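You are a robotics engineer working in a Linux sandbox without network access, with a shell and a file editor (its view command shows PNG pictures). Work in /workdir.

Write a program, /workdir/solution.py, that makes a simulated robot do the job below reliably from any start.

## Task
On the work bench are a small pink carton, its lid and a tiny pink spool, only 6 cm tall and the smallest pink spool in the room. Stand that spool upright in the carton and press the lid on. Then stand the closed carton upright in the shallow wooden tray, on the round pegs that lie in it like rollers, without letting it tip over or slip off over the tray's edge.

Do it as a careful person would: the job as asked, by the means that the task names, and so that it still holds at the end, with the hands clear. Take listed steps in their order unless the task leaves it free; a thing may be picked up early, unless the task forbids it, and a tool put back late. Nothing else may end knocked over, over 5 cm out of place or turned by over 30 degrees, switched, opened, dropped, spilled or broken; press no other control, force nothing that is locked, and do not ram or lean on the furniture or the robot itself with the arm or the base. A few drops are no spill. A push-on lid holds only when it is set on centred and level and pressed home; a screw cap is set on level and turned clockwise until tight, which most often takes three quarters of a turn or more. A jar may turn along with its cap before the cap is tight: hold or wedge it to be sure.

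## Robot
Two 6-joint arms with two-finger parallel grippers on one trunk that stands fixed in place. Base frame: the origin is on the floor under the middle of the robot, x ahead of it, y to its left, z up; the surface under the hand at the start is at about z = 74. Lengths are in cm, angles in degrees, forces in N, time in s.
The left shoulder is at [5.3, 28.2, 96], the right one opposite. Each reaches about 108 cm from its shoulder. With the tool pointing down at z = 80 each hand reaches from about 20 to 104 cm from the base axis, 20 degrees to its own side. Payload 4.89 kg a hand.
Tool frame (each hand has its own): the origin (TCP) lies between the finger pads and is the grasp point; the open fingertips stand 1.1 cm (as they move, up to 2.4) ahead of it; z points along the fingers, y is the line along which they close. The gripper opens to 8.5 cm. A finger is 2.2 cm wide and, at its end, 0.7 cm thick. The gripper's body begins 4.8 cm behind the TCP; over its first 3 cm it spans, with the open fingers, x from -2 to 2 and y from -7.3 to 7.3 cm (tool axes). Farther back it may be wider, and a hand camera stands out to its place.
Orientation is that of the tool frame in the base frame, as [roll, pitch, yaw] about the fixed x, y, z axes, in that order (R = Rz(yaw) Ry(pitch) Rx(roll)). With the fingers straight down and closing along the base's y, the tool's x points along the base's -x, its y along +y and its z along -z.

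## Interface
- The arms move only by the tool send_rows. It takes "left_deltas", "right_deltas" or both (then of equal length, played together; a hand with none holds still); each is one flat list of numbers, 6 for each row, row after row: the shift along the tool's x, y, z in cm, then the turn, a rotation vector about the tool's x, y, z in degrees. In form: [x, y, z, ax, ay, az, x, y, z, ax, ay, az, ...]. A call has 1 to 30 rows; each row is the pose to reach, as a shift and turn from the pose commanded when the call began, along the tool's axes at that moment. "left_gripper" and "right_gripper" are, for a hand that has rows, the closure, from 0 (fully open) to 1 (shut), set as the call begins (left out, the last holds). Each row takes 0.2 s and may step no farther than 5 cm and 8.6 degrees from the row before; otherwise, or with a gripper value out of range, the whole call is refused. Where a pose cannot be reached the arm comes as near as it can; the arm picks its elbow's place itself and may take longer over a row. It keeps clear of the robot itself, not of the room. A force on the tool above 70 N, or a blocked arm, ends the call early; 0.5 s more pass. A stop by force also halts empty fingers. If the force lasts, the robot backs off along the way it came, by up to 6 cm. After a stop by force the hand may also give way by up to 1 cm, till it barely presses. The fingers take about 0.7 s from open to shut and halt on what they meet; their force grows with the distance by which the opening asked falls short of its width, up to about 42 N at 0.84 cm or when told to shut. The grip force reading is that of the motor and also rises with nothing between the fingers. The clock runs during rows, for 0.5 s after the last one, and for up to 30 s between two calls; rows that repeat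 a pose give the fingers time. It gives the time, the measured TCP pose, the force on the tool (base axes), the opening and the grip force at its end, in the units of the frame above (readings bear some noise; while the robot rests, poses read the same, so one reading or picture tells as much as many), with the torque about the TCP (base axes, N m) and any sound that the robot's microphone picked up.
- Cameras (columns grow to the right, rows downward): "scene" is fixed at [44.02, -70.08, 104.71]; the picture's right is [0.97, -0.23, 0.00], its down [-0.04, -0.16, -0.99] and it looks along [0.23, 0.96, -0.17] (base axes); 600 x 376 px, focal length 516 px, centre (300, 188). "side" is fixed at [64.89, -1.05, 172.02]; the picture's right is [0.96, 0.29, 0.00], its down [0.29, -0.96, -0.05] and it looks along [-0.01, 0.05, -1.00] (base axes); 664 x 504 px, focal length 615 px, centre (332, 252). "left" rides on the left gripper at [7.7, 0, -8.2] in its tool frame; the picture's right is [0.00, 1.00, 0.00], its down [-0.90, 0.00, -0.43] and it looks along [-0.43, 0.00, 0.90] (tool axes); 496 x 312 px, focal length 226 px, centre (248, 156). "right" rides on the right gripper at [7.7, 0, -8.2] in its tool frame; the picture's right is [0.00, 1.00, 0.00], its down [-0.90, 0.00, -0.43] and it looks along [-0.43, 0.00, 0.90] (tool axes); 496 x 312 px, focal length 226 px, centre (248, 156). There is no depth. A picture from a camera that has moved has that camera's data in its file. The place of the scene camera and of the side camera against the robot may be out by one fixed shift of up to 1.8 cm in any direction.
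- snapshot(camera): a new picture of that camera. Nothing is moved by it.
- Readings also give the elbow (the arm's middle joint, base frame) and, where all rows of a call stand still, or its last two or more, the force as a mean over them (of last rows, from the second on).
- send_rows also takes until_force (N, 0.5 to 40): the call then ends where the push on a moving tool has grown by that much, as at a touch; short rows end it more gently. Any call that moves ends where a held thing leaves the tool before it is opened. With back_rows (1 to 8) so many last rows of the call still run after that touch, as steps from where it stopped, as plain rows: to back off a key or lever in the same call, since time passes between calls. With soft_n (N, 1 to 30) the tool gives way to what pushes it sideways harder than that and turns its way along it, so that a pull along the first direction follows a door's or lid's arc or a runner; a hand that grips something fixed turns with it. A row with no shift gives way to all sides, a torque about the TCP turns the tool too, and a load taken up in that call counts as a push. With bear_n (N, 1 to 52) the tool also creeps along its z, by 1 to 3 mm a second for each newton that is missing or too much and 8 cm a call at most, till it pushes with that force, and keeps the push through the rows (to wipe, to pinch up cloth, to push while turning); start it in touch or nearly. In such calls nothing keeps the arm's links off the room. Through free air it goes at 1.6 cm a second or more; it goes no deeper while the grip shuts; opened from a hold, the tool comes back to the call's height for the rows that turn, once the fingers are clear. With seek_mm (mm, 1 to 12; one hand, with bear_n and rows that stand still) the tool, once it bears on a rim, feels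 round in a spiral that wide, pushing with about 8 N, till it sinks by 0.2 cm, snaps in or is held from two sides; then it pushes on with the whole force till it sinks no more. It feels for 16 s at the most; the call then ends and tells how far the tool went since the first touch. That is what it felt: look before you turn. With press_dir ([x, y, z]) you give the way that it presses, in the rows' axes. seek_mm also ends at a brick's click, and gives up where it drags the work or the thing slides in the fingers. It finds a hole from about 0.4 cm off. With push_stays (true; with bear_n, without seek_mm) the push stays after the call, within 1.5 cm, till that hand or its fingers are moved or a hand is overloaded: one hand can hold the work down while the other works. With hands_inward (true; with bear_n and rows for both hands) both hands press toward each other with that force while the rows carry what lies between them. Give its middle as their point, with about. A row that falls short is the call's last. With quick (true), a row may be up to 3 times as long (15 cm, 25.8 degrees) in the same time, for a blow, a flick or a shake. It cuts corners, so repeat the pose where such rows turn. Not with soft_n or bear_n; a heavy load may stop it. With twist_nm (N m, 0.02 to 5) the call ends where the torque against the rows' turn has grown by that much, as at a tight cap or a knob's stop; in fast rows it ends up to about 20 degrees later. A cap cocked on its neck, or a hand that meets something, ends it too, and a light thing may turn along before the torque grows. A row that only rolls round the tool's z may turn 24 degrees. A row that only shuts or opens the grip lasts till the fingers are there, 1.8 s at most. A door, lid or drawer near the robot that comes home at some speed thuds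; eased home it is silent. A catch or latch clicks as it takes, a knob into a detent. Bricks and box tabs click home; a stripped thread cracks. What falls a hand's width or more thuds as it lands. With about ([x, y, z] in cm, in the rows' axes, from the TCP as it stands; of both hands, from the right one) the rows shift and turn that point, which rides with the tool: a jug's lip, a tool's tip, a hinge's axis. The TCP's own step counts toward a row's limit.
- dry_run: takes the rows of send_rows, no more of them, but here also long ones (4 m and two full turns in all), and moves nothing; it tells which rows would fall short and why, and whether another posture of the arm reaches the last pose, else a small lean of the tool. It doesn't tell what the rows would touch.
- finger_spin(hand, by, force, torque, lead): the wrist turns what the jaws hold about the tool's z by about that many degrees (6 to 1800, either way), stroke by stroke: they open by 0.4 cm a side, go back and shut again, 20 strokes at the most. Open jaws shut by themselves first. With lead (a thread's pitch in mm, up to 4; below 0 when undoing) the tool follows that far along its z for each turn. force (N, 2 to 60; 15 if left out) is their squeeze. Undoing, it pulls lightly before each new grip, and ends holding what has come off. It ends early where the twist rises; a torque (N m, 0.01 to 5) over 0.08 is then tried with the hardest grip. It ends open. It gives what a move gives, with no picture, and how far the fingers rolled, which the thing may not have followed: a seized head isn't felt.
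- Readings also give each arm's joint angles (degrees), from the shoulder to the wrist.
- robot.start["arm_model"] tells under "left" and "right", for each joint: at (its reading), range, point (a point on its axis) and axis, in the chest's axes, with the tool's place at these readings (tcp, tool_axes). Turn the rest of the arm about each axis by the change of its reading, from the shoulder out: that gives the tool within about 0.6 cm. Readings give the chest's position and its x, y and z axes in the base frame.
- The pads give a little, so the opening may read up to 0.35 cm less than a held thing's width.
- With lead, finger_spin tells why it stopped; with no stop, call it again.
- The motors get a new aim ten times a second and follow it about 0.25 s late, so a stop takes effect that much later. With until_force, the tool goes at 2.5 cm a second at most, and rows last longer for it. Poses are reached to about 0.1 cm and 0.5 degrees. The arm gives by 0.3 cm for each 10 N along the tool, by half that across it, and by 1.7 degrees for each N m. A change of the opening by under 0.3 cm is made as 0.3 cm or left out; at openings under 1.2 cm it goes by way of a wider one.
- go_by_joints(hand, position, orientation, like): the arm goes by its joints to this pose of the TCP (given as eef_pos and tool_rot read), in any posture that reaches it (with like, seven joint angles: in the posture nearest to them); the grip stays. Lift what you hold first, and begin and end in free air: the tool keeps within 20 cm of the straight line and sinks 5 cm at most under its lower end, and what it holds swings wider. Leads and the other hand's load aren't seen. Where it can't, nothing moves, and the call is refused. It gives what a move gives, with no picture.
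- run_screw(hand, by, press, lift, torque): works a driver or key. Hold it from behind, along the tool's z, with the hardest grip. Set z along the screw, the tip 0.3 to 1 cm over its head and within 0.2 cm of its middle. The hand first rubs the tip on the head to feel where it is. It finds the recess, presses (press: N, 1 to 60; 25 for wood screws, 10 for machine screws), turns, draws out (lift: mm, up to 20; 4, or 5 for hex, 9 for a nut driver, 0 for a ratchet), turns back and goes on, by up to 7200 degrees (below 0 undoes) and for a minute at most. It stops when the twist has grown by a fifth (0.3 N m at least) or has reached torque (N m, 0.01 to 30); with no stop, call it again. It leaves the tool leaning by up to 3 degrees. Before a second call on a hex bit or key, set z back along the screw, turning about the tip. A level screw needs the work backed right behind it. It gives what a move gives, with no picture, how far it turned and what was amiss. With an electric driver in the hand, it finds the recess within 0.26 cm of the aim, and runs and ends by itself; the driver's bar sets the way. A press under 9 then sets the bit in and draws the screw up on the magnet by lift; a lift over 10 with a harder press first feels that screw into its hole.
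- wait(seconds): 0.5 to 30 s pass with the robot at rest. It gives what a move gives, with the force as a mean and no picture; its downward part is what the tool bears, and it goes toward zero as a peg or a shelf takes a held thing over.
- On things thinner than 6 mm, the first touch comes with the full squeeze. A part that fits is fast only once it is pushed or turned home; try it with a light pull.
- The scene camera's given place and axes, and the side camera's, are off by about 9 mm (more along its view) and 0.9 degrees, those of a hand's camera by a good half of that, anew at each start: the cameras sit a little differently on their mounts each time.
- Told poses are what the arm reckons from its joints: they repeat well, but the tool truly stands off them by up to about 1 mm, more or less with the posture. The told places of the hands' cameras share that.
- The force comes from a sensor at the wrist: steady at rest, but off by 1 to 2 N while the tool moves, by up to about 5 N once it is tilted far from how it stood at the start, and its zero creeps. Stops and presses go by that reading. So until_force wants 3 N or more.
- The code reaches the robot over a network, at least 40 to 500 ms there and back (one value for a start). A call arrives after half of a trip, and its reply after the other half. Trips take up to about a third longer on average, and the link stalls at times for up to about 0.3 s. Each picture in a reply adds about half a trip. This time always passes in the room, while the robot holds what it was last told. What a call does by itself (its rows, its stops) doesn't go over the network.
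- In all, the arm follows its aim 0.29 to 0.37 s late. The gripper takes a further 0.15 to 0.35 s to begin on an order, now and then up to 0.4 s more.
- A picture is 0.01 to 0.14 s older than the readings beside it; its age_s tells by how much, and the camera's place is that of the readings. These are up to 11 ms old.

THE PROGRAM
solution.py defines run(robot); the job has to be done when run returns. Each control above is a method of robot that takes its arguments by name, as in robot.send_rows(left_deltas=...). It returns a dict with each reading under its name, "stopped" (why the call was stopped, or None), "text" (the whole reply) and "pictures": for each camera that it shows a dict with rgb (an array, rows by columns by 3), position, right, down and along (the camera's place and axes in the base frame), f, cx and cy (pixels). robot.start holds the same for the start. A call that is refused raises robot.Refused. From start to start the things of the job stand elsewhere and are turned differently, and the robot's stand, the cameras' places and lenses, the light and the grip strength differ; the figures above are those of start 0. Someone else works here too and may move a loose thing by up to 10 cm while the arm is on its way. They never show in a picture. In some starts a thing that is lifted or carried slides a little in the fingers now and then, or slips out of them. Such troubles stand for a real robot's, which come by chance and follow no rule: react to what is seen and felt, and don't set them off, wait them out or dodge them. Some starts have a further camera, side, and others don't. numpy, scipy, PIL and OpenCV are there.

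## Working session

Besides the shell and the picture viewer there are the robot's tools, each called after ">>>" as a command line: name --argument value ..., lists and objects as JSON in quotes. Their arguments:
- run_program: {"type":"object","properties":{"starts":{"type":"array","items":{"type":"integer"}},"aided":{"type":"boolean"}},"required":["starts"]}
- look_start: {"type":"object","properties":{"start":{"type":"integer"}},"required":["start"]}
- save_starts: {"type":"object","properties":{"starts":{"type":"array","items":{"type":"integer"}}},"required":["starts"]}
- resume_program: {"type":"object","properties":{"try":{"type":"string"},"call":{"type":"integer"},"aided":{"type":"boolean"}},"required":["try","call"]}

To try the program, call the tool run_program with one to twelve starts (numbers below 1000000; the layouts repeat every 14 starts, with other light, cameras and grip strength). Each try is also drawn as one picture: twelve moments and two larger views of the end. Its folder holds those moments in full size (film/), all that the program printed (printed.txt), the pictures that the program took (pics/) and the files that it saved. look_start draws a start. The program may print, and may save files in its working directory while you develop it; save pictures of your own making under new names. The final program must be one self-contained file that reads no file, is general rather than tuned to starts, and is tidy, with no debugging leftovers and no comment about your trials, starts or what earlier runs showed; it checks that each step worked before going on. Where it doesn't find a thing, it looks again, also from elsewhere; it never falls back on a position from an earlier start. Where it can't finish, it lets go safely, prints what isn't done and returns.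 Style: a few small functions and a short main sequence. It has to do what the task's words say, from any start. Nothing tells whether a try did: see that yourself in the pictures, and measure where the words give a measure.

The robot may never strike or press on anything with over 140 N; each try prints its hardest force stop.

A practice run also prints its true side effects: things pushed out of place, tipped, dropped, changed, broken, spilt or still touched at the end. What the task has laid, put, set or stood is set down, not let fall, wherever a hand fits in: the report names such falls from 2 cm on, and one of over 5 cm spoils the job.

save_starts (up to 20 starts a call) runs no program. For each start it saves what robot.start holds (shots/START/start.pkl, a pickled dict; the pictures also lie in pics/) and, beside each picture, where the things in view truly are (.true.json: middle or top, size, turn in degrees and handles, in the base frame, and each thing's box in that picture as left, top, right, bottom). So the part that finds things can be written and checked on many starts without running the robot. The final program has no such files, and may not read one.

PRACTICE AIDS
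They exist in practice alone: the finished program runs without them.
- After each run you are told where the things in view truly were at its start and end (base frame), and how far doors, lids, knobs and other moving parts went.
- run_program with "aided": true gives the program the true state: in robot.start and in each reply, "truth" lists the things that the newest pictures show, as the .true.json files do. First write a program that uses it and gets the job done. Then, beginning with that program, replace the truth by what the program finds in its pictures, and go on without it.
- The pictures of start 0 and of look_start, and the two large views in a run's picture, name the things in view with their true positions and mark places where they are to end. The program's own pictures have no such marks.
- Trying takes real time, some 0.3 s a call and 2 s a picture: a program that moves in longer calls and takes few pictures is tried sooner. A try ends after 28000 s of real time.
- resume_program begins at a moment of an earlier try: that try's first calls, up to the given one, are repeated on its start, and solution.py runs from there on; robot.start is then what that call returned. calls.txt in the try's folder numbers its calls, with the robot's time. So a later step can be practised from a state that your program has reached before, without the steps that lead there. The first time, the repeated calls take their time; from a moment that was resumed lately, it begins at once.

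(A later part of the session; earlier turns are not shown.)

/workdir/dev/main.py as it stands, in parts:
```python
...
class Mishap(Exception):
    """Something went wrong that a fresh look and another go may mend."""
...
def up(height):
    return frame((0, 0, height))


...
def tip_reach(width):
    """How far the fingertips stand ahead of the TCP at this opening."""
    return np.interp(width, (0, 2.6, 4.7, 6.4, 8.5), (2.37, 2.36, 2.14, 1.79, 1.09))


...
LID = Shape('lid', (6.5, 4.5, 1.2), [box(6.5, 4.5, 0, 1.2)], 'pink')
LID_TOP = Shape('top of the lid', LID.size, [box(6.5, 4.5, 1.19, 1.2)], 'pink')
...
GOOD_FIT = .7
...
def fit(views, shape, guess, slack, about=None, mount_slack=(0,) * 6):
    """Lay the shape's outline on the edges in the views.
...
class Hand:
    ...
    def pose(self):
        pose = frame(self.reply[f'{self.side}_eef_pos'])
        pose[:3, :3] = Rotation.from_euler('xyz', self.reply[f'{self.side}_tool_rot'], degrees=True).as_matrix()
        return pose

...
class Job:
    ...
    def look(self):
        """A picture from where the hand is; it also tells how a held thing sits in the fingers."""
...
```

```bash
cd /workdir && cat dev/main.py
```

```text
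"""Stand the pink spool in the pink carton, press the lid on, and stand the carton on the tray's pegs.

The left hand does the job and its camera does the looking. Poses are 4x4 matrices in the base
frame; lengths are in cm, angles in degrees. A thing's origin is the middle of its underside and
its x runs along its long side.
"""
from collections import namedtuple
from copy import copy

import cv2
import numpy as np
from numpy.linalg import inv, norm
from scipy.ndimage import uniform_filter1d
from scipy.signal import find_peaks
from scipy.spatial.transform import Rotation


class Mishap(Exception):
    """Something went wrong that a fresh look and another go may mend."""


# ---------------------------------------------------------------- geometry

def frame(shift=(0, 0, 0), turn=(0, 0, 0)):
    pose = np.eye(4)
    pose[:3, :3] = Rotation.from_rotvec(turn, degrees=True).as_matrix()
    pose[:3, 3] = shift
    return pose


def up(height):
    return frame((0, 0, height))


def spin(angle):
    return frame(turn=(0, 0, angle))


def turn_of(pose):
    return Rotation.from_matrix(pose[:3, :3]).as_rotvec(degrees=True)


def yaw_of(pose):
    return np.degrees(np.arctan2(-pose[0, 1], pose[1, 1]))


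def lean_of(pose):
    return np.degrees(np.arccos(np.clip(pose[2, 2], -1, 1)))


def apart(a, b):
    return norm(a[:2, 3] - b[:2, 3])


def wrap(angle, period=360):
    return (angle + period / 2) % period - period / 2


def carry(pose, points):
    """Points given in a pose (or in each of many), in the frame that the pose is given in."""
    return points @ np.swapaxes(pose[..., :3, :3], -1, -2) + pose[..., None, :3, 3]


def box(length, width, low, high):
    return np.array([(x * length / 2, y * width / 2, z) for x in (-1, 1) for y in (-1, 1) for z in (low, high)])


def turned(*rings):
    angles = np.radians(np.arange(0, 360, 20))
    return np.array([(r * np.cos(a), r * np.sin(a), z) for r, z in rings for a in angles])


def tip_reach(width):
    """How far the fingertips stand ahead of the TCP at this opening."""
    return np.interp(width, (0, 2.6, 4.7, 6.4, 8.5), (2.37, 2.36, 2.14, 1.79, 1.09))


def fingers(width):
    """Convex pieces of the two fingers in the tool frame: pads, then links."""
    tip, inner = tip_reach(width), width / 2
    pad = [(x, y, z) for x in (-1.15, 1.15) for y, z in
           ((inner, tip), (inner + .8, tip), (inner + 1.5, tip - 1.5), (inner, tip - 3.9), (inner + 1.5, tip - 3.9))]
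    link = [(x, y, z) for x in (-1.4, 1.4) for y, z in
            ((inner + .5, tip - 3.5), (inner + 2.3, tip - 3.5), (6.5, -6), (1, -6))]
    return [np.array(piece) * (1, side, 1) for piece in (pad, link) for side in (-1, 1)]


Shape = namedtuple('Shape', 'name size parts tone')
SPOOL = Shape('spool', (2.8, 2.8, 5.7),
              [turned((.65, 0), (1.3, .4), (1.6, 1.1), (1.6, 4.6), (1.3, 5.3), (.65, 5.7))], 'pink')
LID = Shape('lid', (6.5, 4.5, 1.2), [box(6.5, 4.5, 0, 1.2)], 'pink')
LID_TOP = Shape('top of the lid', LID.size, [box(6.5, 4.5, 1.19, 1.2)], 'pink')
CARTON = Shape('carton', (6, 4, 6.8), [box(6, 4, 0, 6.8)], 'pink')
CLOSED = Shape('closed carton', (6.5, 4.5, 7), [box(6, 4, 0, 6.8), box(6.5, 4.5, 5.8, 7)], 'pink')
TRAY = Shape('tray', (19.8, 9.8, 2.8), [box(19.8, 9.8, 2.79, 2.8)], 'dark')
CARTON_FLOOR, LID_SEAT, PEG_TOP = .4, 5.8, 2.0

DOWN = frame(turn=(0, 180, 0))
OPEN, REACH = 8.5, 89
GOOD_FIT = .7
SURVEY = [(60, 24, 108), (60, 2, 108), (60, -20, 108), (76, -8, 108), (80, 18, 108), (66, 46, 108), (48, 12, 104)]


# ---------------------------------------------------------------- seeing

def colour_ratios(rgb):
    logs = np.log(rgb.astype('f4') + 4)
    return logs[..., :2] - logs[..., 1:]


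def sample(image, uv):
    return cv2.remap(image, np.atleast_3d(uv.T).T.astype('f4') if uv.ndim < 3 else uv.astype('f4'), None,
                     cv2.INTER_LINEAR).reshape(uv.shape[:-1] + image.shape[2:])


class View:
    """A picture of the hand's camera, with maps of what is pink, what is dark and what the fingers leave free."""

    def __init__(self, picture, tool, width, wood, mount):
        self.tool, self.mount = tool, mount
        self.focal, self.centre = picture['f'], np.array([picture['cx'], picture['cy']]) - .5
        self.told = frame(picture['position'])
        self.told[:3, :3] = np.column_stack([picture['right'], picture['down'], picture['along']])
        self.colour = cv2.GaussianBlur(picture['rgb'].astype('f4'), (0, 0), .8)
        self.grey = self.colour.mean(2) + 1
        self.tint = colour_ratios(self.colour) - wood
        red, green = cv2.split(self.tint)
        pink = np.minimum.reduce([red / .16, (red - 2 * green) / .6, 1 - green / .2])
        self.tone = {'pink': np.clip(pink, 0, 1), 'dark': np.clip(2 * np.log(np.median(self.grey) / self.grey), 0, 1)}
        self.free = 1 - self.cover(fingers(width), tool)

    def project(self, points):
        local = carry(inv(self.told @ self.mount), points)
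        return self.centre + self.focal * local[..., :2] / np.maximum(local[..., 2:], .5)

    def lift(self, uv, height):
        camera = self.told @ self.mount
        rays = np.column_stack([(uv - self.centre) / self.focal, np.ones(len(uv))]) @ camera[:3, :3].T
        return camera[:3, 3] + rays * (height - camera[2, 3]) / np.minimum(rays[:, 2:], -.1)

    def cover(self, parts, pose):
        """A map of the pixels that these convex bodies cover."""
        image = np.zeros_like(self.grey)
        for part in parts:
            cv2.fillConvexPoly(image, cv2.convexHull(np.round(self.project(carry(pose, part))).astype('i4')), 1)
        return image

    def past(self, shape, pose):
        """The same view, without the part that this thing hides."""
        view = copy(self)
        view.free = self.free * (1 - cv2.dilate(self.cover(shape.parts, pose), np.ones((7, 7))))
        return view


def match(view, shape, poses):
    """For each pose: how well pink fills the shape's outline and stops there, and how much of it is in view."""
    uv = view.project(carry(poses, np.vstack(shape.parts))).astype('f4')
    rays = np.float32([(np.cos(a), np.sin(a)) for a in np.radians(np.arange(0, 360, 20))])
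    corners = np.stack([uv[np.arange(len(uv)), (uv @ ray).argmax(1)] for ray in rays], 1)
    sides = np.roll(corners, -1, 1) - corners
    outline = np.concatenate([corners + t * sides for t in (.15, .5, .85)], 1)
    length = np.tile(norm(sides, axis=2), 3)
    middle = (outline * length[..., None]).sum(1, keepdims=True) / length.sum(1)[:, None, None]
    rings = [middle + scale * (outline - middle) for scale in (.6, .9, 1.1, 1.25)]
    weight = length * sample(view.free, rings[1]) * sample(view.free, rings[2])
    pink = np.clip(3 * view.tone['pink'] - 1, 0, 1)
    gain = sum(share * sample(pink, ring) for share, ring in zip((.4, .6, -.5, -.5), rings))
    return (gain * weight).sum(1) / (weight.sum(1) + 1e-6), weight.sum(1) / length.sum(1)


def guesses(view, shape, rest):
    """Poses like `rest`, but shifted and turned on the level, that put the shape where the view is pink."""
    solid = cv2.erode((view.tone['pink'] * view.free > .5).astype('u1'), np.ones((4, 4)))
    middle = (rest @ up(shape.size[2] / 2))[:3, 3]
    spots = np.unique(np.round(2 * view.lift(np.argwhere(solid)[:, ::-1], middle[2])[:, :2]), axis=0) / 2
    spots = spots[(spots[:, 0] > 35) & (norm(spots, axis=1) < 105)]
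    yaws = [0] if shape is SPOOL and lean_of(rest) < 10 else range(0, 180, 15)
    poses = np.tile([spin(yaw) @ frame(middle * (-1, -1, 0)) @ rest for yaw in yaws], (len(spots), 1, 1, 1))
    poses[:, :, :2, 3] += spots[:, None]
    return poses.reshape(-1, 4, 4)


def search(views, shape, rest, shunned=()):
    """The resting pose of a pink shape that agrees best with all the views, and its score."""
    poses = np.concatenate([guesses(view, shape, rest) for view in views[-2:]])
    for spot in shunned:
        poses = poses[norm(poses[:, :2, 3] - spot[:2, 3], axis=1) > 3]
    best = rest, 0
    for start in range(0, len(poses), 4000):
        chunk = poses[start:start + 4000]
        scores, shares = np.array([match(view, shape, chunk) for view in views]).swapaxes(0, 1)
        weights = np.clip(2 * shares - 1, 0, 1)
        total = (scores * weights).sum(0) / np.maximum(weights.sum(0), min(len(views), 2) * .8)
        if total.max() > best[1]:
            best = chunk[total.argmax()], total.max()
    return best


def edges(view, shape, pose, reach):
    """Points of the shape's outline, with their normals, the edge found near each and its strength."""
    points, normals = [], []
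    for part in shape.parts:
        uv = view.project(carry(pose, part))
        hull = cv2.convexHull(uv.astype('f4'), returnPoints=False).ravel()
        for a, b in zip(hull, np.roll(hull, -1)):
            side = uv[b] - uv[a]
            count = int(np.ceil(min(norm(side), 300) / 3))
            points += [part[a] + (part[b] - part[a]) * (i + .5) / count for i in range(count)]
            normals += [side[::-1] * (1, -1) / norm(side)] * count
    points, normals = np.array(points), np.array(normals)
    uv = view.project(carry(pose, points))
    outside = view.free * (1 - view.cover(shape.parts, pose))
    keep = (sample(outside, uv + 2.5 * normals) > .99) & (sample(view.free, uv - 2.5 * normals) > .99)
    steps = np.arange(-reach - 2, reach + 2.1, .5)
    across = uv[:, None] + steps[:, None] * normals[:, None]
    tone, colour = sample(view.tone[shape.tone], across), sample(view.colour, across)
    contrast = norm(colour[:, 1:-5] - colour[:, 5:-1], axis=2)
    before, peak, after = contrast[:, :-2], contrast[:, 1:-1], contrast[:, 2:]
    beyond = 0 if shape is LID_TOP else tone[:, 8:]
    fall = np.clip(tone[:, :-8] - beyond, 0, 1) * (peak >= before) * (peak >= after)
    offsets = steps[4:-4] + np.clip(.25 * (after - before) / np.maximum(2 * peak - before - after, 1e-3), -.5, .5)
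    best = np.arange(len(uv)), (fall * peak ** .5 * np.exp(-.5 * (steps[4:-4] / reach) ** 2)).argmax(1)
    found = uv + offsets[best][:, None] * normals
    strength = np.clip(3 * fall[best] - .3, 0, 1) * np.clip(peak[best] / 20, .2, 1)
    return points[keep], normals[keep], found[keep], strength[keep]


def fit(views, shape, guess, slack, about=None, mount_slack=(0,) * 6):
    """Lay the shape's outline on the edges in the views.

    slack is how far the pose may stray from the guess (shift and turn, in the frame `about`), mount_slack the
    same for the camera on its mount. Gives the pose and the least share of an outline that lies on an edge.
    """
    scale, mount = np.r_[slack, mount_slack], views[0].mount.copy()
    about, free = guess if about is None else about, np.flatnonzero(scale)

    def settle(x):
        step = np.zeros(12)
        step[free] = x * scale[free]
        views[0].mount[:] = mount @ frame(step[6:9], step[9:])
        return about @ frame(step[:3], step[3:6]) @ inv(about) @ guess

    def misses(x):
        pose = settle(x)
        return [((view.project(carry(pose, points)) - found) * normals).sum(1)
                for view, (points, normals, found, _) in zip(views, seen)]

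    x = np.zeros(len(free))
    for reach in (12, 8, 5, 3, 2.5, 2.5):
        seen = [edges(view, shape, settle(x), reach) for view in views]
        strength = np.concatenate([found[3] for found in seen])
        for _ in range(3):
            miss = np.concatenate(misses(x))
            slope = np.column_stack([(np.concatenate(misses(x + 1e-3 * e)) - miss) / 1e-3 for e in np.eye(len(x))])
            weighted = slope.T * strength / (1 + (3 * miss / reach) ** 2)
            x -= np.linalg.solve(weighted @ slope + np.eye(len(x)), weighted @ miss + x)
    near = 2.2 if shape is SPOOL else 1.3
    shares = [((abs(miss) < near) & (found[3] > .1)).sum() / max(len(miss), 20) for miss, found in zip(misses(x), seen)]
    return settle(x), min(shares)


def tray_in(view, bench):
    """The dark oblong in the view that fits the tray's inside best, or None."""
    fits = [(None, .5)]
    for level in (.3, .5, .7, .9):
        dark = (view.tone['dark'] * view.free > level).astype('u1')
        for contour in cv2.findContours(dark, cv2.RETR_LIST, cv2.CHAIN_APPROX_SIMPLE)[0]:
            middle, (a, b), angle = cv2.minAreaRect(view.lift(contour[:, 0], bench + TRAY.size[2])[:, :2].astype('f4'))
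            if np.allclose((max(a, b), min(a, b)), TRAY.size[:2], rtol=.15):
                fits.append(fit([view], TRAY, frame((*middle, bench)) @ spin(angle + 90 * (a < b)), (1, 1, 0, 0, 0, 5)))
    return max(fits, key=lambda found: found[1])[0]


def pegs_in(view, tray):
    """Where the pegs lie across the tray, from its middle line."""
    across = np.arange(-4.8, 4.81, .1)
    grid = np.array([[(x, y, PEG_TOP - .5) for y in across] for x in np.arange(-6, 6.1, .5)])
    uv = view.project(carry(tray, grid))
    red = np.percentile(sample(view.tint.min(2) * view.grey * view.free, uv), 60, axis=0)
    profile = uniform_filter1d(red, 13, mode='constant')
    return across[find_peaks(profile, height=profile.max() / 3, prominence=profile.max() / 5, distance=14)[0]]


def spool_in(view, carton):
    """Where the spool's dark core shows in its ring of pink yarn inside the carton (along, across), or None."""
    spots = np.array([(x, y, 0) for x in np.arange(-2.2, 2.21, .1) for y in np.arange(-.6, .61, .1)])
    height = CARTON_FLOOR + SPOOL.size[2]
    rings = [view.project(carry(carton, spots[:, None] + turned(ring))) for ring in ((.2, height), (1.05, height - .2))]
    core, yarn = (sample(view.colour[..., 0], ring) for ring in rings)
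    contrast = (np.percentile(yarn, 20, axis=1) + 10) / (core.mean(1) + 10)
    note('core', contrast.max().round(2), spots[contrast.argmax(), :2].round(2))
    return spots[contrast.argmax(), :2] if contrast.max() > 1.8 else None


# ---------------------------------------------------------------- moving

class Hand:
    """One arm and its gripper."""

    def __init__(self, robot, side):
        self.robot, self.side, self.reply = robot, side, robot.start
        self.axis = np.array(robot.start['arm_model'][side]['point'][0][:2])
        self.home = spin(-25 * np.sign(self.axis[1])) @ DOWN

    @property
    def pose(self):
        pose = frame(self.reply[f'{self.side}_eef_pos'])
        pose[:3, :3] = Rotation.from_euler('xyz', self.reply[f'{self.side}_tool_rot'], degrees=True).as_matrix()
        return pose

    @property
    def width(self):
        return self.reply[f'{self.side}_gripper_width']

    def span(self, pose):
        return norm(pose[:2, 3] - self.axis)

    def bearing(self, pose):
        x, y = pose[:2, 3] - self.axis
        return np.degrees(np.arctan2(y, x))

    def strain(self, pose):
        """How awkward a pose is for the arm: a twisted wrist a little, the end of its reach a lot."""
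        twist = abs(wrap(yaw_of(pose) - self.bearing(pose) / 2))
        return twist / 90 + max(0, twist - 135) + max(0, self.span(pose) - REACH)

    def send(self, rows, **options):
        self.reply = self.robot.send_rows(**{f'{self.side}_deltas': np.ravel(rows).tolist()}, **options)
        return self.reply['stopped']

    def rows(self, goal, step):
        """A straight way to the goal, turning the way round that the wrist allows."""
        start = self.pose
        a, b = (np.r_[pose[:3, 3], turn_of(pose @ inv(self.home))] for pose in (start, goal))
        count = int(np.ceil(max(norm(b[:3] - a[:3]) / step, norm(b[3:] - a[3:]) / 8, 1)))
        way = [inv(start) @ frame(*np.split(a + (b - a) * (i + 1) / count, 2)) @ self.home for i in range(count)]
        return [np.r_[pose[:3, 3], turn_of(pose)] for pose in way]

    def move(self, goal, within=.5, step=4):
        for _ in range(4):
            stopped = self.send(self.rows(goal, step)[:30])
            if stopped:
                raise Mishap(f'a move was stopped: {stopped}')
            miss = inv(goal) @ self.pose
            if norm(miss[:3, 3]) < within and norm(turn_of(miss)) < 8 * within:
                return
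        if norm(miss[:3, 3]) > .5:
            raise Mishap('a pose is out of reach')

    def lower(self, depth, force=4, step=.5):
        """Go straight down by depth at the most; True if a touch ended it."""
        return bool(self.send(self.rows(up(-depth) @ self.pose, max(step, depth / 29)), until_force=force))

    def rise(self, height):
        if self.pose[2, 3] < height - .3:
            self.move(up(height - self.pose[2, 3]) @ self.pose, step=2)

    def grip(self, opening):
        self.send(np.zeros(6), **{f'{self.side}_gripper': float(np.clip(1 - opening / OPEN, 0, 1))})


def top_grip(thing, height, turn=0):
    """The tool pointing down at this height over the thing's underside, closing across it when turn is 0."""
    return thing @ up(height) @ spin(turn) @ DOWN


# ---------------------------------------------------------------- the job

class Job:
    """The robot and what it has learnt about the bench."""

    def __init__(self, robot):
        self.robot, self.hand, self.helper = robot, Hand(robot, 'left'), Hand(robot, 'right')
        self.bench, self.mount, self.wood = 74., np.eye(4), None
        self.places, self.held, self.in_hand = {}, None, None

    def look(self):
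        """A picture from where the hand is; it also tells how a held thing sits in the fingers."""
        picture = self.robot.snapshot(camera='left')['pictures']['left']
        if self.wood is None:
            self.wood = np.median(colour_ratios(picture['rgb'][60:180]), axis=(0, 1))
        view = View(picture, self.hand.pose, self.hand.width, self.wood, self.mount)
        if self.held is None:
            return view
        pose, share = fit([view], self.held, view.tool @ self.in_hand, (.1, .1, .1, .3, 1.5, 1), view.tool @ up(1.8))
        note('held', self.held.name, share, (inv(view.tool) @ pose)[:3, 3] - self.in_hand[:3, 3], turn_of(inv(view.tool) @ pose @ inv(self.in_hand)))
        if share < GOOD_FIT:
            raise Mishap(f'the {self.held.name} is not held as it should be')
        self.in_hand = inv(view.tool) @ pose
        return view.past(self.held, pose)

    def travel(self, goal, within=.5):
        """Go to a pose over the bench, high enough for the hand and its load to pass over the carton."""
        overhang = 2.4 if self.held is None else max(2.4, self.in_hand[2, 3])
        self.hand.rise(min(goal[2, 3], self.bench + CLOSED.size[2] + 1.5 + overhang))
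        self.hand.move(goal, within)

    def survey(self, shape, shunned=()):
        """Look over the bench from one place after another until something like the shape shows."""
        views = []
        for place in SURVEY:
            self.travel(frame(place) @ DOWN)
            views.append(self.look())
            if shape is TRAY:
                pose = tray_in(views[-1], self.bench)
                if pose is not None:
                    return pose
            elif len(views) > 2:
                pose, score = search(views, shape, up(self.bench), shunned)
                note('survey', shape.name, score, pose[:3, 3], yaw_of(pose))
                if score > .45:
                    return pose
        raise Mishap(f'the {shape.name} is nowhere to be seen')

    def recognise(self, view, shape, guess):
        """The thing's exact pose in a close view, at the guess or elsewhere, or None."""
        if shape is TRAY:
            return tray_in(view, self.bench)
        slack = (1, 1, .3 if self.places.get('rough') else .05, 0, 0, 10)
        pose, share = fit([view], shape, guess, slack)
        if share < .85:
            other = fit([view], shape, search([view], shape, up(guess[2, 3]))[0], slack)
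            pose, share = max((pose, share), other, key=lambda found: found[1])
        note('recognise', shape.name, share, pose[:3, 3], yaw_of(pose))
        pose[2, 3] = guess[2, 3]
        return pose if share > GOOD_FIT else None

    def locate(self, shape, height, back, turns=(0, 180)):
        """Find a thing and measure it from close above, with the TCP `back` beyond it. Gives its pose and the view."""
        shunned, guess = [], self.places.get(shape.name)
        for _ in range(8):
            fresh = guess is None
            guess = self.survey(shape, shunned) if fresh else guess
            stands = [top_grip(guess, height, turn) @ frame((-back, 0, 0)) for turn in turns]
            self.travel(min(stands, key=self.hand.strain))
            view = self.look()
            pose = self.recognise(view, shape, guess)
            if pose is not None and apart(pose, guess) < 1.5 and (shape is SPOOL or abs(wrap(yaw_of(pose) - yaw_of(guess), 180)) < 12):
                self.places[shape.name] = pose
                return pose, view
            if fresh and pose is None:
                shunned.append(guess)
            guess = pose
        raise Mishap(f'the {shape.name} cannot be made out')

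    def take(self, shape, pose, grip, opening):
        """Come down on a thing, grip it and lift it."""
        self.hand.move(up(self.hand.pose[2, 3] - grip[2, 3]) @ grip, within=.1)
        self.hand.grip(opening)
        if self.hand.lower(self.hand.pose[2, 3] - grip[2, 3]):
            raise Mishap(f'the fingers met something on the way to the {shape.name}')
        self.hand.grip(0)
        side = shape.size[np.abs(inv(pose) @ grip)[:3, 1].argmax()]
        note('take', shape.name, self.hand.width, side, (inv(grip) @ self.hand.pose)[:3, 3])
        if abs(self.hand.width - side) > .4:
            raise Mishap(f'the fingers missed the {shape.name}')
        self.held, self.in_hand = shape, inv(self.hand.pose) @ pose
        self.hand.rise(grip[2, 3] + 4)
        self.look()

    def tool_for(self, pose):
        """The tool pose, of the two that do it, nearest to the present one that brings the held thing to this pose."""
        tools = [pose @ spin(turn) @ inv(self.in_hand) for turn in (0, 180)]
        return min(tools, key=lambda tool: norm(turn_of(inv(self.hand.pose) @ tool)))

    def release(self, opening):
        self.held = None
        self.hand.grip(opening)

    def let_go(self):
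        """Set down whatever is held and take the hand clear."""
        if self.held is not None and self.hand.width > 1:
            self.hand.lower(self.hand.pose[2, 3] - self.bench - 2.4)
        self.release(min(OPEN, self.hand.width + 1.5))
        self.hand.rise(self.bench + 14)
        self.hand.grip(OPEN)


def calibrate(job):
    """Learn the bench's height and how the camera really sits, by touching the lid and seeing it from all sides."""
    hand = job.hand
    job.helper.move(frame((45, -50, 110)) @ DOWN)
    job.places['rough'] = True
    lid = job.locate(LID, 16, 2)[0]
    toward = spin(hand.bearing(lid))
    centre = frame(lid[:3, 3]) @ toward
    views = []
    for turn, back, height in ((0, 0, 24), (-90, 9, 14), (-90, 0, 11), (0, 0, 11), (90, 0, 11), (90, 9, 14), (155, 5, 11)):
        job.travel(centre @ frame((-back, 0, height)) @ spin(turn) @ DOWN)
        views.append(job.look())
    for count in (1, 3, 7):
        job.mount[:] = job.mount
        lid, share = fit(views[:count], LID, lid, (1, 1, 0, 0, 0, 5), mount_slack=(.5, .5, .5, .4, .4, .4))
        note('cal', count, share, job.mount[:3, 3], turn_of(job.mount), lid[:3, 3])
    if share < .6:
        job.mount[:] = np.eye(4)
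        raise Mishap('the views of the lid do not agree')
    job.travel(top_grip(centre, 11))
    hand.grip(0)
    hand.move(top_grip(centre, 6))
    touched = hand.lower(4, force=3, step=.2)
    bench = hand.pose[2, 3] - tip_reach(0) - LID.size[2]
    hand.rise(job.bench + 11)
    hand.grip(OPEN)
    lid, share = fit(views + [job.look()], LID, up(bench - lid[2, 3]) @ lid, (1, 1, 0, 0, 0, 5), mount_slack=(.5, .5, .5, .4, .4, .4))
    note('cal', bench, share, job.mount[:3, 3], turn_of(job.mount), lid[:3, 3])
    if not touched or share < .6:
        raise Mishap('the lid was not where the fingers felt for it')
    job.bench, job.places = bench, {LID.name: lid}


def stand_spool(job):
    """Take the spool by its top and set it in the middle of the carton. Only the thin fingertips fit in there."""
    hand = job.hand
    job.locate(CARTON, 13, 5, (90, -90))
    spool = job.locate(SPOOL, 12, 4, range(0, 360, 30))[0]
    job.take(SPOOL, spool, top_grip(spool, SPOOL.size[2] - .8 + tip_reach(2.8), yaw_of(hand.pose) - yaw_of(spool)), 5.5)
    carton = job.locate(CARTON, 16, 5, (90, -90))[0]
    job.in_hand = job.in_hand @ spin(yaw_of(carton) - yaw_of(hand.pose @ job.in_hand))
    hover = job.tool_for(carton @ up(CARTON.size[2] + .7))
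    hand.move(hover, within=.08)
    touched = hand.lower(hand.pose[2, 3] - (carton[2, 3] + CARTON.size[2] - .5 + tip_reach(2.8)), force=3)
    note('spool in', touched, (inv(carton) @ hand.pose @ job.in_hand)[:3, 3])
    if (inv(carton) @ hand.pose @ job.in_hand)[2, 3] > CARTON_FLOOR + 1.8:
        raise Mishap('the spool caught on the carton')
    job.release(3.4)
    hand.rise(carton[2, 3] + 12)
    hand.grip(OPEN)
    carton, view = job.locate(CARTON, 13, 6, (90, -90))
    if spool_in(view, carton) is None:
        raise Mishap('the spool is not in the carton')


def close_carton(job):
    """Set the lid on, centred and level, and press it home."""
    hand = job.hand
    lid = job.locate(LID, 11, 4)[0]
    job.take(LID, lid, top_grip(lid, .25 + tip_reach(4.5)), 6)
    for nudge in ((0, 0), (0, 0), (.12, 0), (-.12, 0), (0, .12), (0, -.12), (.15, .15), (-.15, -.15), (.15, -.15), (-.15, .15)):
        carton = job.locate(CARTON, 13, 6)[0]
        seated = job.tool_for(carton @ up(LID_SEAT)) @ frame((*nudge, 0))
        hand.move(up(1.6) @ seated, within=.04)
        note('hover', (inv(up(1.6) @ seated) @ hand.pose)[:3, 3], turn_of(inv(seated) @ hand.pose))
        hand.lower(2, step=.2)
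        note('seat', nudge, hand.pose[2, 3] - seated[2, 3])
        if hand.pose[2, 3] < seated[2, 3] + .4:
            break
    else:
        raise Mishap('the lid does not go on')
    hand.lower(1, force=12, step=.2)
    job.release(6)
    hand.rise(carton[2, 3] + 10.5)
    hand.grip(0)
    hand.lower(4, force=30, step=.3)
    note('press', hand.pose[2, 3] - carton[2, 3] - tip_reach(0), hand.reply['left_contact_force'])
    hand.rise(carton[2, 3] + 12)
    hand.grip(OPEN)
    job.places[CLOSED.name] = carton


def spot_on_pegs(tray, pegs):
    """How far from the tray's middle line the carton, long side across the pegs, stands most safely."""
    def margin(y):
        under = pegs[abs(pegs - y) < CARTON.size[0] / 2 - .2]
        support = min(y - under.min(), under.max() - y) if len(under) else -1
        return min(support, TRAY.size[1] / 2 - CARTON.size[0] / 2 - abs(y) + .9)
    return max(np.arange(-1.6, 1.61, .05), key=margin)


def stand_carton(job):
    """Carry the closed carton to the tray and set it down across two pegs."""
    hand = job.hand
    job.places[TRAY.name] = job.survey(TRAY)
    carton = job.locate(CLOSED, 13, 5)[0]
    job.take(CLOSED, carton, top_grip(carton, 6.5, yaw_of(hand.pose) - yaw_of(carton)), 6)
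    tray, view = job.locate(TRAY, 22, 5, (90, -90))
    pegs = pegs_in(view, tray)
    across = spot_on_pegs(tray, pegs)
    note('pegs', tray[:3, 3], yaw_of(tray), pegs, across)
    spots = [tray @ frame((along, across, PEG_TOP)) @ spin(90) for along in (0, -1, 1, -2, 2, -3, 3, -4, 4, -5, 5)]
    spot = min(spots, key=lambda spot: max(hand.span(spot), REACH))
    hand.move(job.tool_for(up(2) @ spot), within=.1)
    touched = hand.lower(2.6, force=3, step=.2)
    note('on pegs', touched, (inv(spot) @ hand.pose @ job.in_hand)[:3, 3])
    job.release(5.3)
    hand.grip(6.5)
    hand.rise(spot[2, 3] + 12)
    hand.grip(OPEN)
    job.places[CLOSED.name] = spot
    job.locate(CLOSED, 13, 4)


def run(robot):
    job = Job(robot)
    for step in (calibrate, stand_spool, close_carton, stand_carton):
        for _ in range(3):
            try:
                step(job)
                break
            except Mishap as mishap:
                print(f'{step.__name__}: {mishap}')
                job.let_go()
        else:
            print('not done:', step.__name__)
            return
    print('done')
```

```bash
cd /workdir && cat dev/debug.py && echo ---- && cat dev/lg.py && echo ---- && cat dev/common.py && echo ---- && cat dev/t8.py && ls runs | tail -30 && ls dev
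```

```text
_notes = open('notes.txt', 'w', buffering=1)


def note(*a):
    print(*[np.round(x, 2).tolist() if isinstance(x, (np.ndarray, float, np.floating)) else x for x in a], file=_notes)


_run, _look = run, Job.look


def run(robot):
    import pickle, traceback, builtins
    log = []
    snap = robot.snapshot

    def look(self):
        entry = dict(tool=self.hand.pose, width=self.hand.width, mount=self.mount.copy(), held=self.held and self.held.name, in_hand=self.in_hand, time=self.hand.reply['time'])
        class Proxy:
            def snapshot(_, **k):
                r = snap(**k); entry['pic'] = r['pictures']['left']; entry['truth'] = r.get('truth'); log.append(entry); note('-- look', len(log) - 1, 't', entry['time'], entry['tool'][:3, 3], yaw_of(entry['tool'])); return r
        self.robot = Proxy()
        try:
            return _look(self)
        finally:
            self.robot = robot; entry['wood'] = self.wood
    Job.look = look
    globals()['print'] = lambda *a, **k: (builtins.print(*a, **k), 'file' in k or builtins.print('##', *a, file=_notes))
    try:
        _run(robot)
    except Exception:
        print(traceback.format_exc())
    finally:
        pickle.dump(log, open('log.pkl', 'wb'))
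----
from common import *
import main,builtins
from main import *
main.note=lambda *a: None
def logs(run,final=True):
    L=pickle.load(open(glob.glob(f'/workdir/runs/{run}*/log.pkl')[0],'rb'));mount=L[-1]['mount'].copy();V=[]
    for e in L:
        v=View(e['pic'],e['tool'],e['width'],e['wood'],mount if final else e['mount']);v.rgb=e['pic']['rgb'];v.e=e;V.append(v)
    return V
def draw(v,shape,pose,z=3,r=None,reach=3):
    im=cv2.resize(v.rgb,None,fx=z,fy=z,interpolation=cv2.INTER_CUBIC)
    P,N,F,S=edges(v,shape,pose,reach)
    uv=v.project(carry(pose,P))
    for a,b,s in zip(uv,F,S):
        cv2.circle(im,tuple(np.round((a+.5)*z-.5).astype(int).tolist()),1,(0,255,0),-1)
        if s>.2: cv2.circle(im,tuple(np.round((b+.5)*z-.5).astype(int).tolist()),1,(255,255,0),-1)
    if r:
        c=np.round(v.project(carry(pose,np.vstack(shape.parts))).mean(0)*z).astype(int);im=np.pad(im,((r*z,)*2,(r*z,)*2,(0,0)))[max(c[1],0):max(c[1],0)+2*r*z,max(c[0],0):max(c[0],0)+2*r*z]
    return im
np.set_printoptions(precision=2,suppress=True,linewidth=200)
----
import pickle,json,glob,numpy as np,cv2
def start(i): return pickle.load(open(f'/workdir/shots/{i}/start.pkl','rb'))
def truth(i):
    T={}
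    for f in glob.glob(f'/workdir/shots/{i}/pics/*.true.json'):
        for t in json.load(open(f))['things']:
            T[t['name']+('_top' if 'top' in t else '')]=t
    return T
def save(name,rgb): cv2.imwrite(name,np.ascontiguousarray(rgb[...,::-1]))
def tile(ims,cols):
    h=max(i.shape[0] for i in ims);w=max(i.shape[1] for i in ims)
    rows=(len(ims)+cols-1)//cols
    o=np.zeros((rows*h,cols*w,3),np.uint8)
    for k,i in enumerate(ims): o[k//cols*h:k//cols*h+i.shape[0],k%cols*w:k%cols*w+i.shape[1]]=i
    return o
----
from lg import *
import sys
runs=['011_start20']+['012_start%d'%i for i in range(21,29)];A=[]
for run in runs:
    V=logs(run);m=V[0].mount;txt=open(f'/workdir/runs/{run}/notes.txt').read()
    ln=[l for l in txt.split('\n') if l.startswith('cal 7') and not l.startswith('cal 7 ')][0];p=eval('['+ln.split('[')[-1]);T=frame(p);m[:]=np.eye(4)
    ln=[l for l in txt.split('\n') if l.startswith('recognise lid')][0];T=frame(eval(ln[ln.index('['):ln.index(']')+1]));T[2,3]=p[2]
    vs=V[4:12]
    for n in (1,3,8,8):
        T,q=fit(vs[:n],LID_TOP,T,(1,1,0,0,0,5),mount_slack=(.5,.5,.5,.4,.4,.4))
    r=np.array([fit([v],LID_TOP,T,(1,1,1,0,0,5))[0][:3,3]-T[:3,3] for v in vs])
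    s=f'{run} q {q:.2f} {m[:3,3]} {turn_of(m)} {T[:3,3]} rms {np.sqrt((r**2).mean(0))}'
    k=[k for k,v in enumerate(V) if v.e['held']=='lid']
    if k:
        k=k[0];v0=V[k-1];P,_=fit([v0],LID,T,(1,1,0,0,0,10));old=V[k].e['in_hand']
        # tool pose at the grasp, from the logged in-hand pose and the logged lid pose
        ln=[l for l in txt.split('\n') if l.startswith('recognise lid')][-1];P0=frame(eval(ln[ln.index('['):ln.index(']')+1]))@spin(float(ln.split()[-1]));P0[2,3]=p[2]
        H=old@inv(P0)@P;v=V[k];Q,q=fit([v],LID,v.tool@H,(.3,.3,.3,1,3,2),v.tool@up(1.8));D=inv(v.tool)@Q;d=np.r_[D[:3,3]-H[:3,3],turn_of(D@inv(H))];s+=f' hand {d}';A.append(np.r_[m[:3,3],turn_of(m),d])
    print(s)
print(np.mean(A,0),np.std(A,0))
002_start2
003_start2
004_start2
005_start2
006_start2
007_start3
008_start3
009_start3
010_start0
010_start1
010_start10
010_start11
010_start4
010_start5
010_start6
010_start7
010_start8
010_start9
011_start20
011_start21
012_start21
012_start22
012_start23
012_start24
012_start25
012_start26
012_start27
012_start28
base.py
cal.py
col.py
common.py
debug.py
ds.py
good_012.py
lg.py
m1.png
m2.png
main.py
mounts.pkl
prof.py
see.py
t1.py
t2.py
t3.py
t4.py
t5.py
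t6.py
t7.py
t8.py
v1.py
v2.py
```

```bash
cd /workdir && python - <<'EOF'
import re
s=open('dev/main.py').read()
s=s.replace("""    for count in (1, 3, 7):
        job.mount[:] = job.mount
        lid, share = fit(views[:count], LID, lid,""","""    for count in (1, 3, 7, 7):
        lid, share = fit(views[:count], LID_TOP, lid,""")
s=s.replace("fit(views + [job.look()], LID, up(bench","fit(views + [job.look()], LID_TOP, up(bench")
s=s.replace("bench = hand.pose[2, 3] - tip_reach(0) - LID.size[2]","bench = hand.pose[2, 3] - tip_reach(0) - LID.size[2] - .05")
s=s.replace("if share < GOOD_FIT:\n            raise Mishap(f'the {self.held.name} is not held","if share < .5:\n            raise Mishap(f'the {self.held.name} is not held")
open('dev/main.py','w').write(s)
EOF
cat dev/main.py dev/debug.py > solution.py; nproc; free -g
```

```text
2
               total        used        free      shared  buff/cache   available
Mem:               3           0           3           0           0           3
Swap:              0           0           0
```

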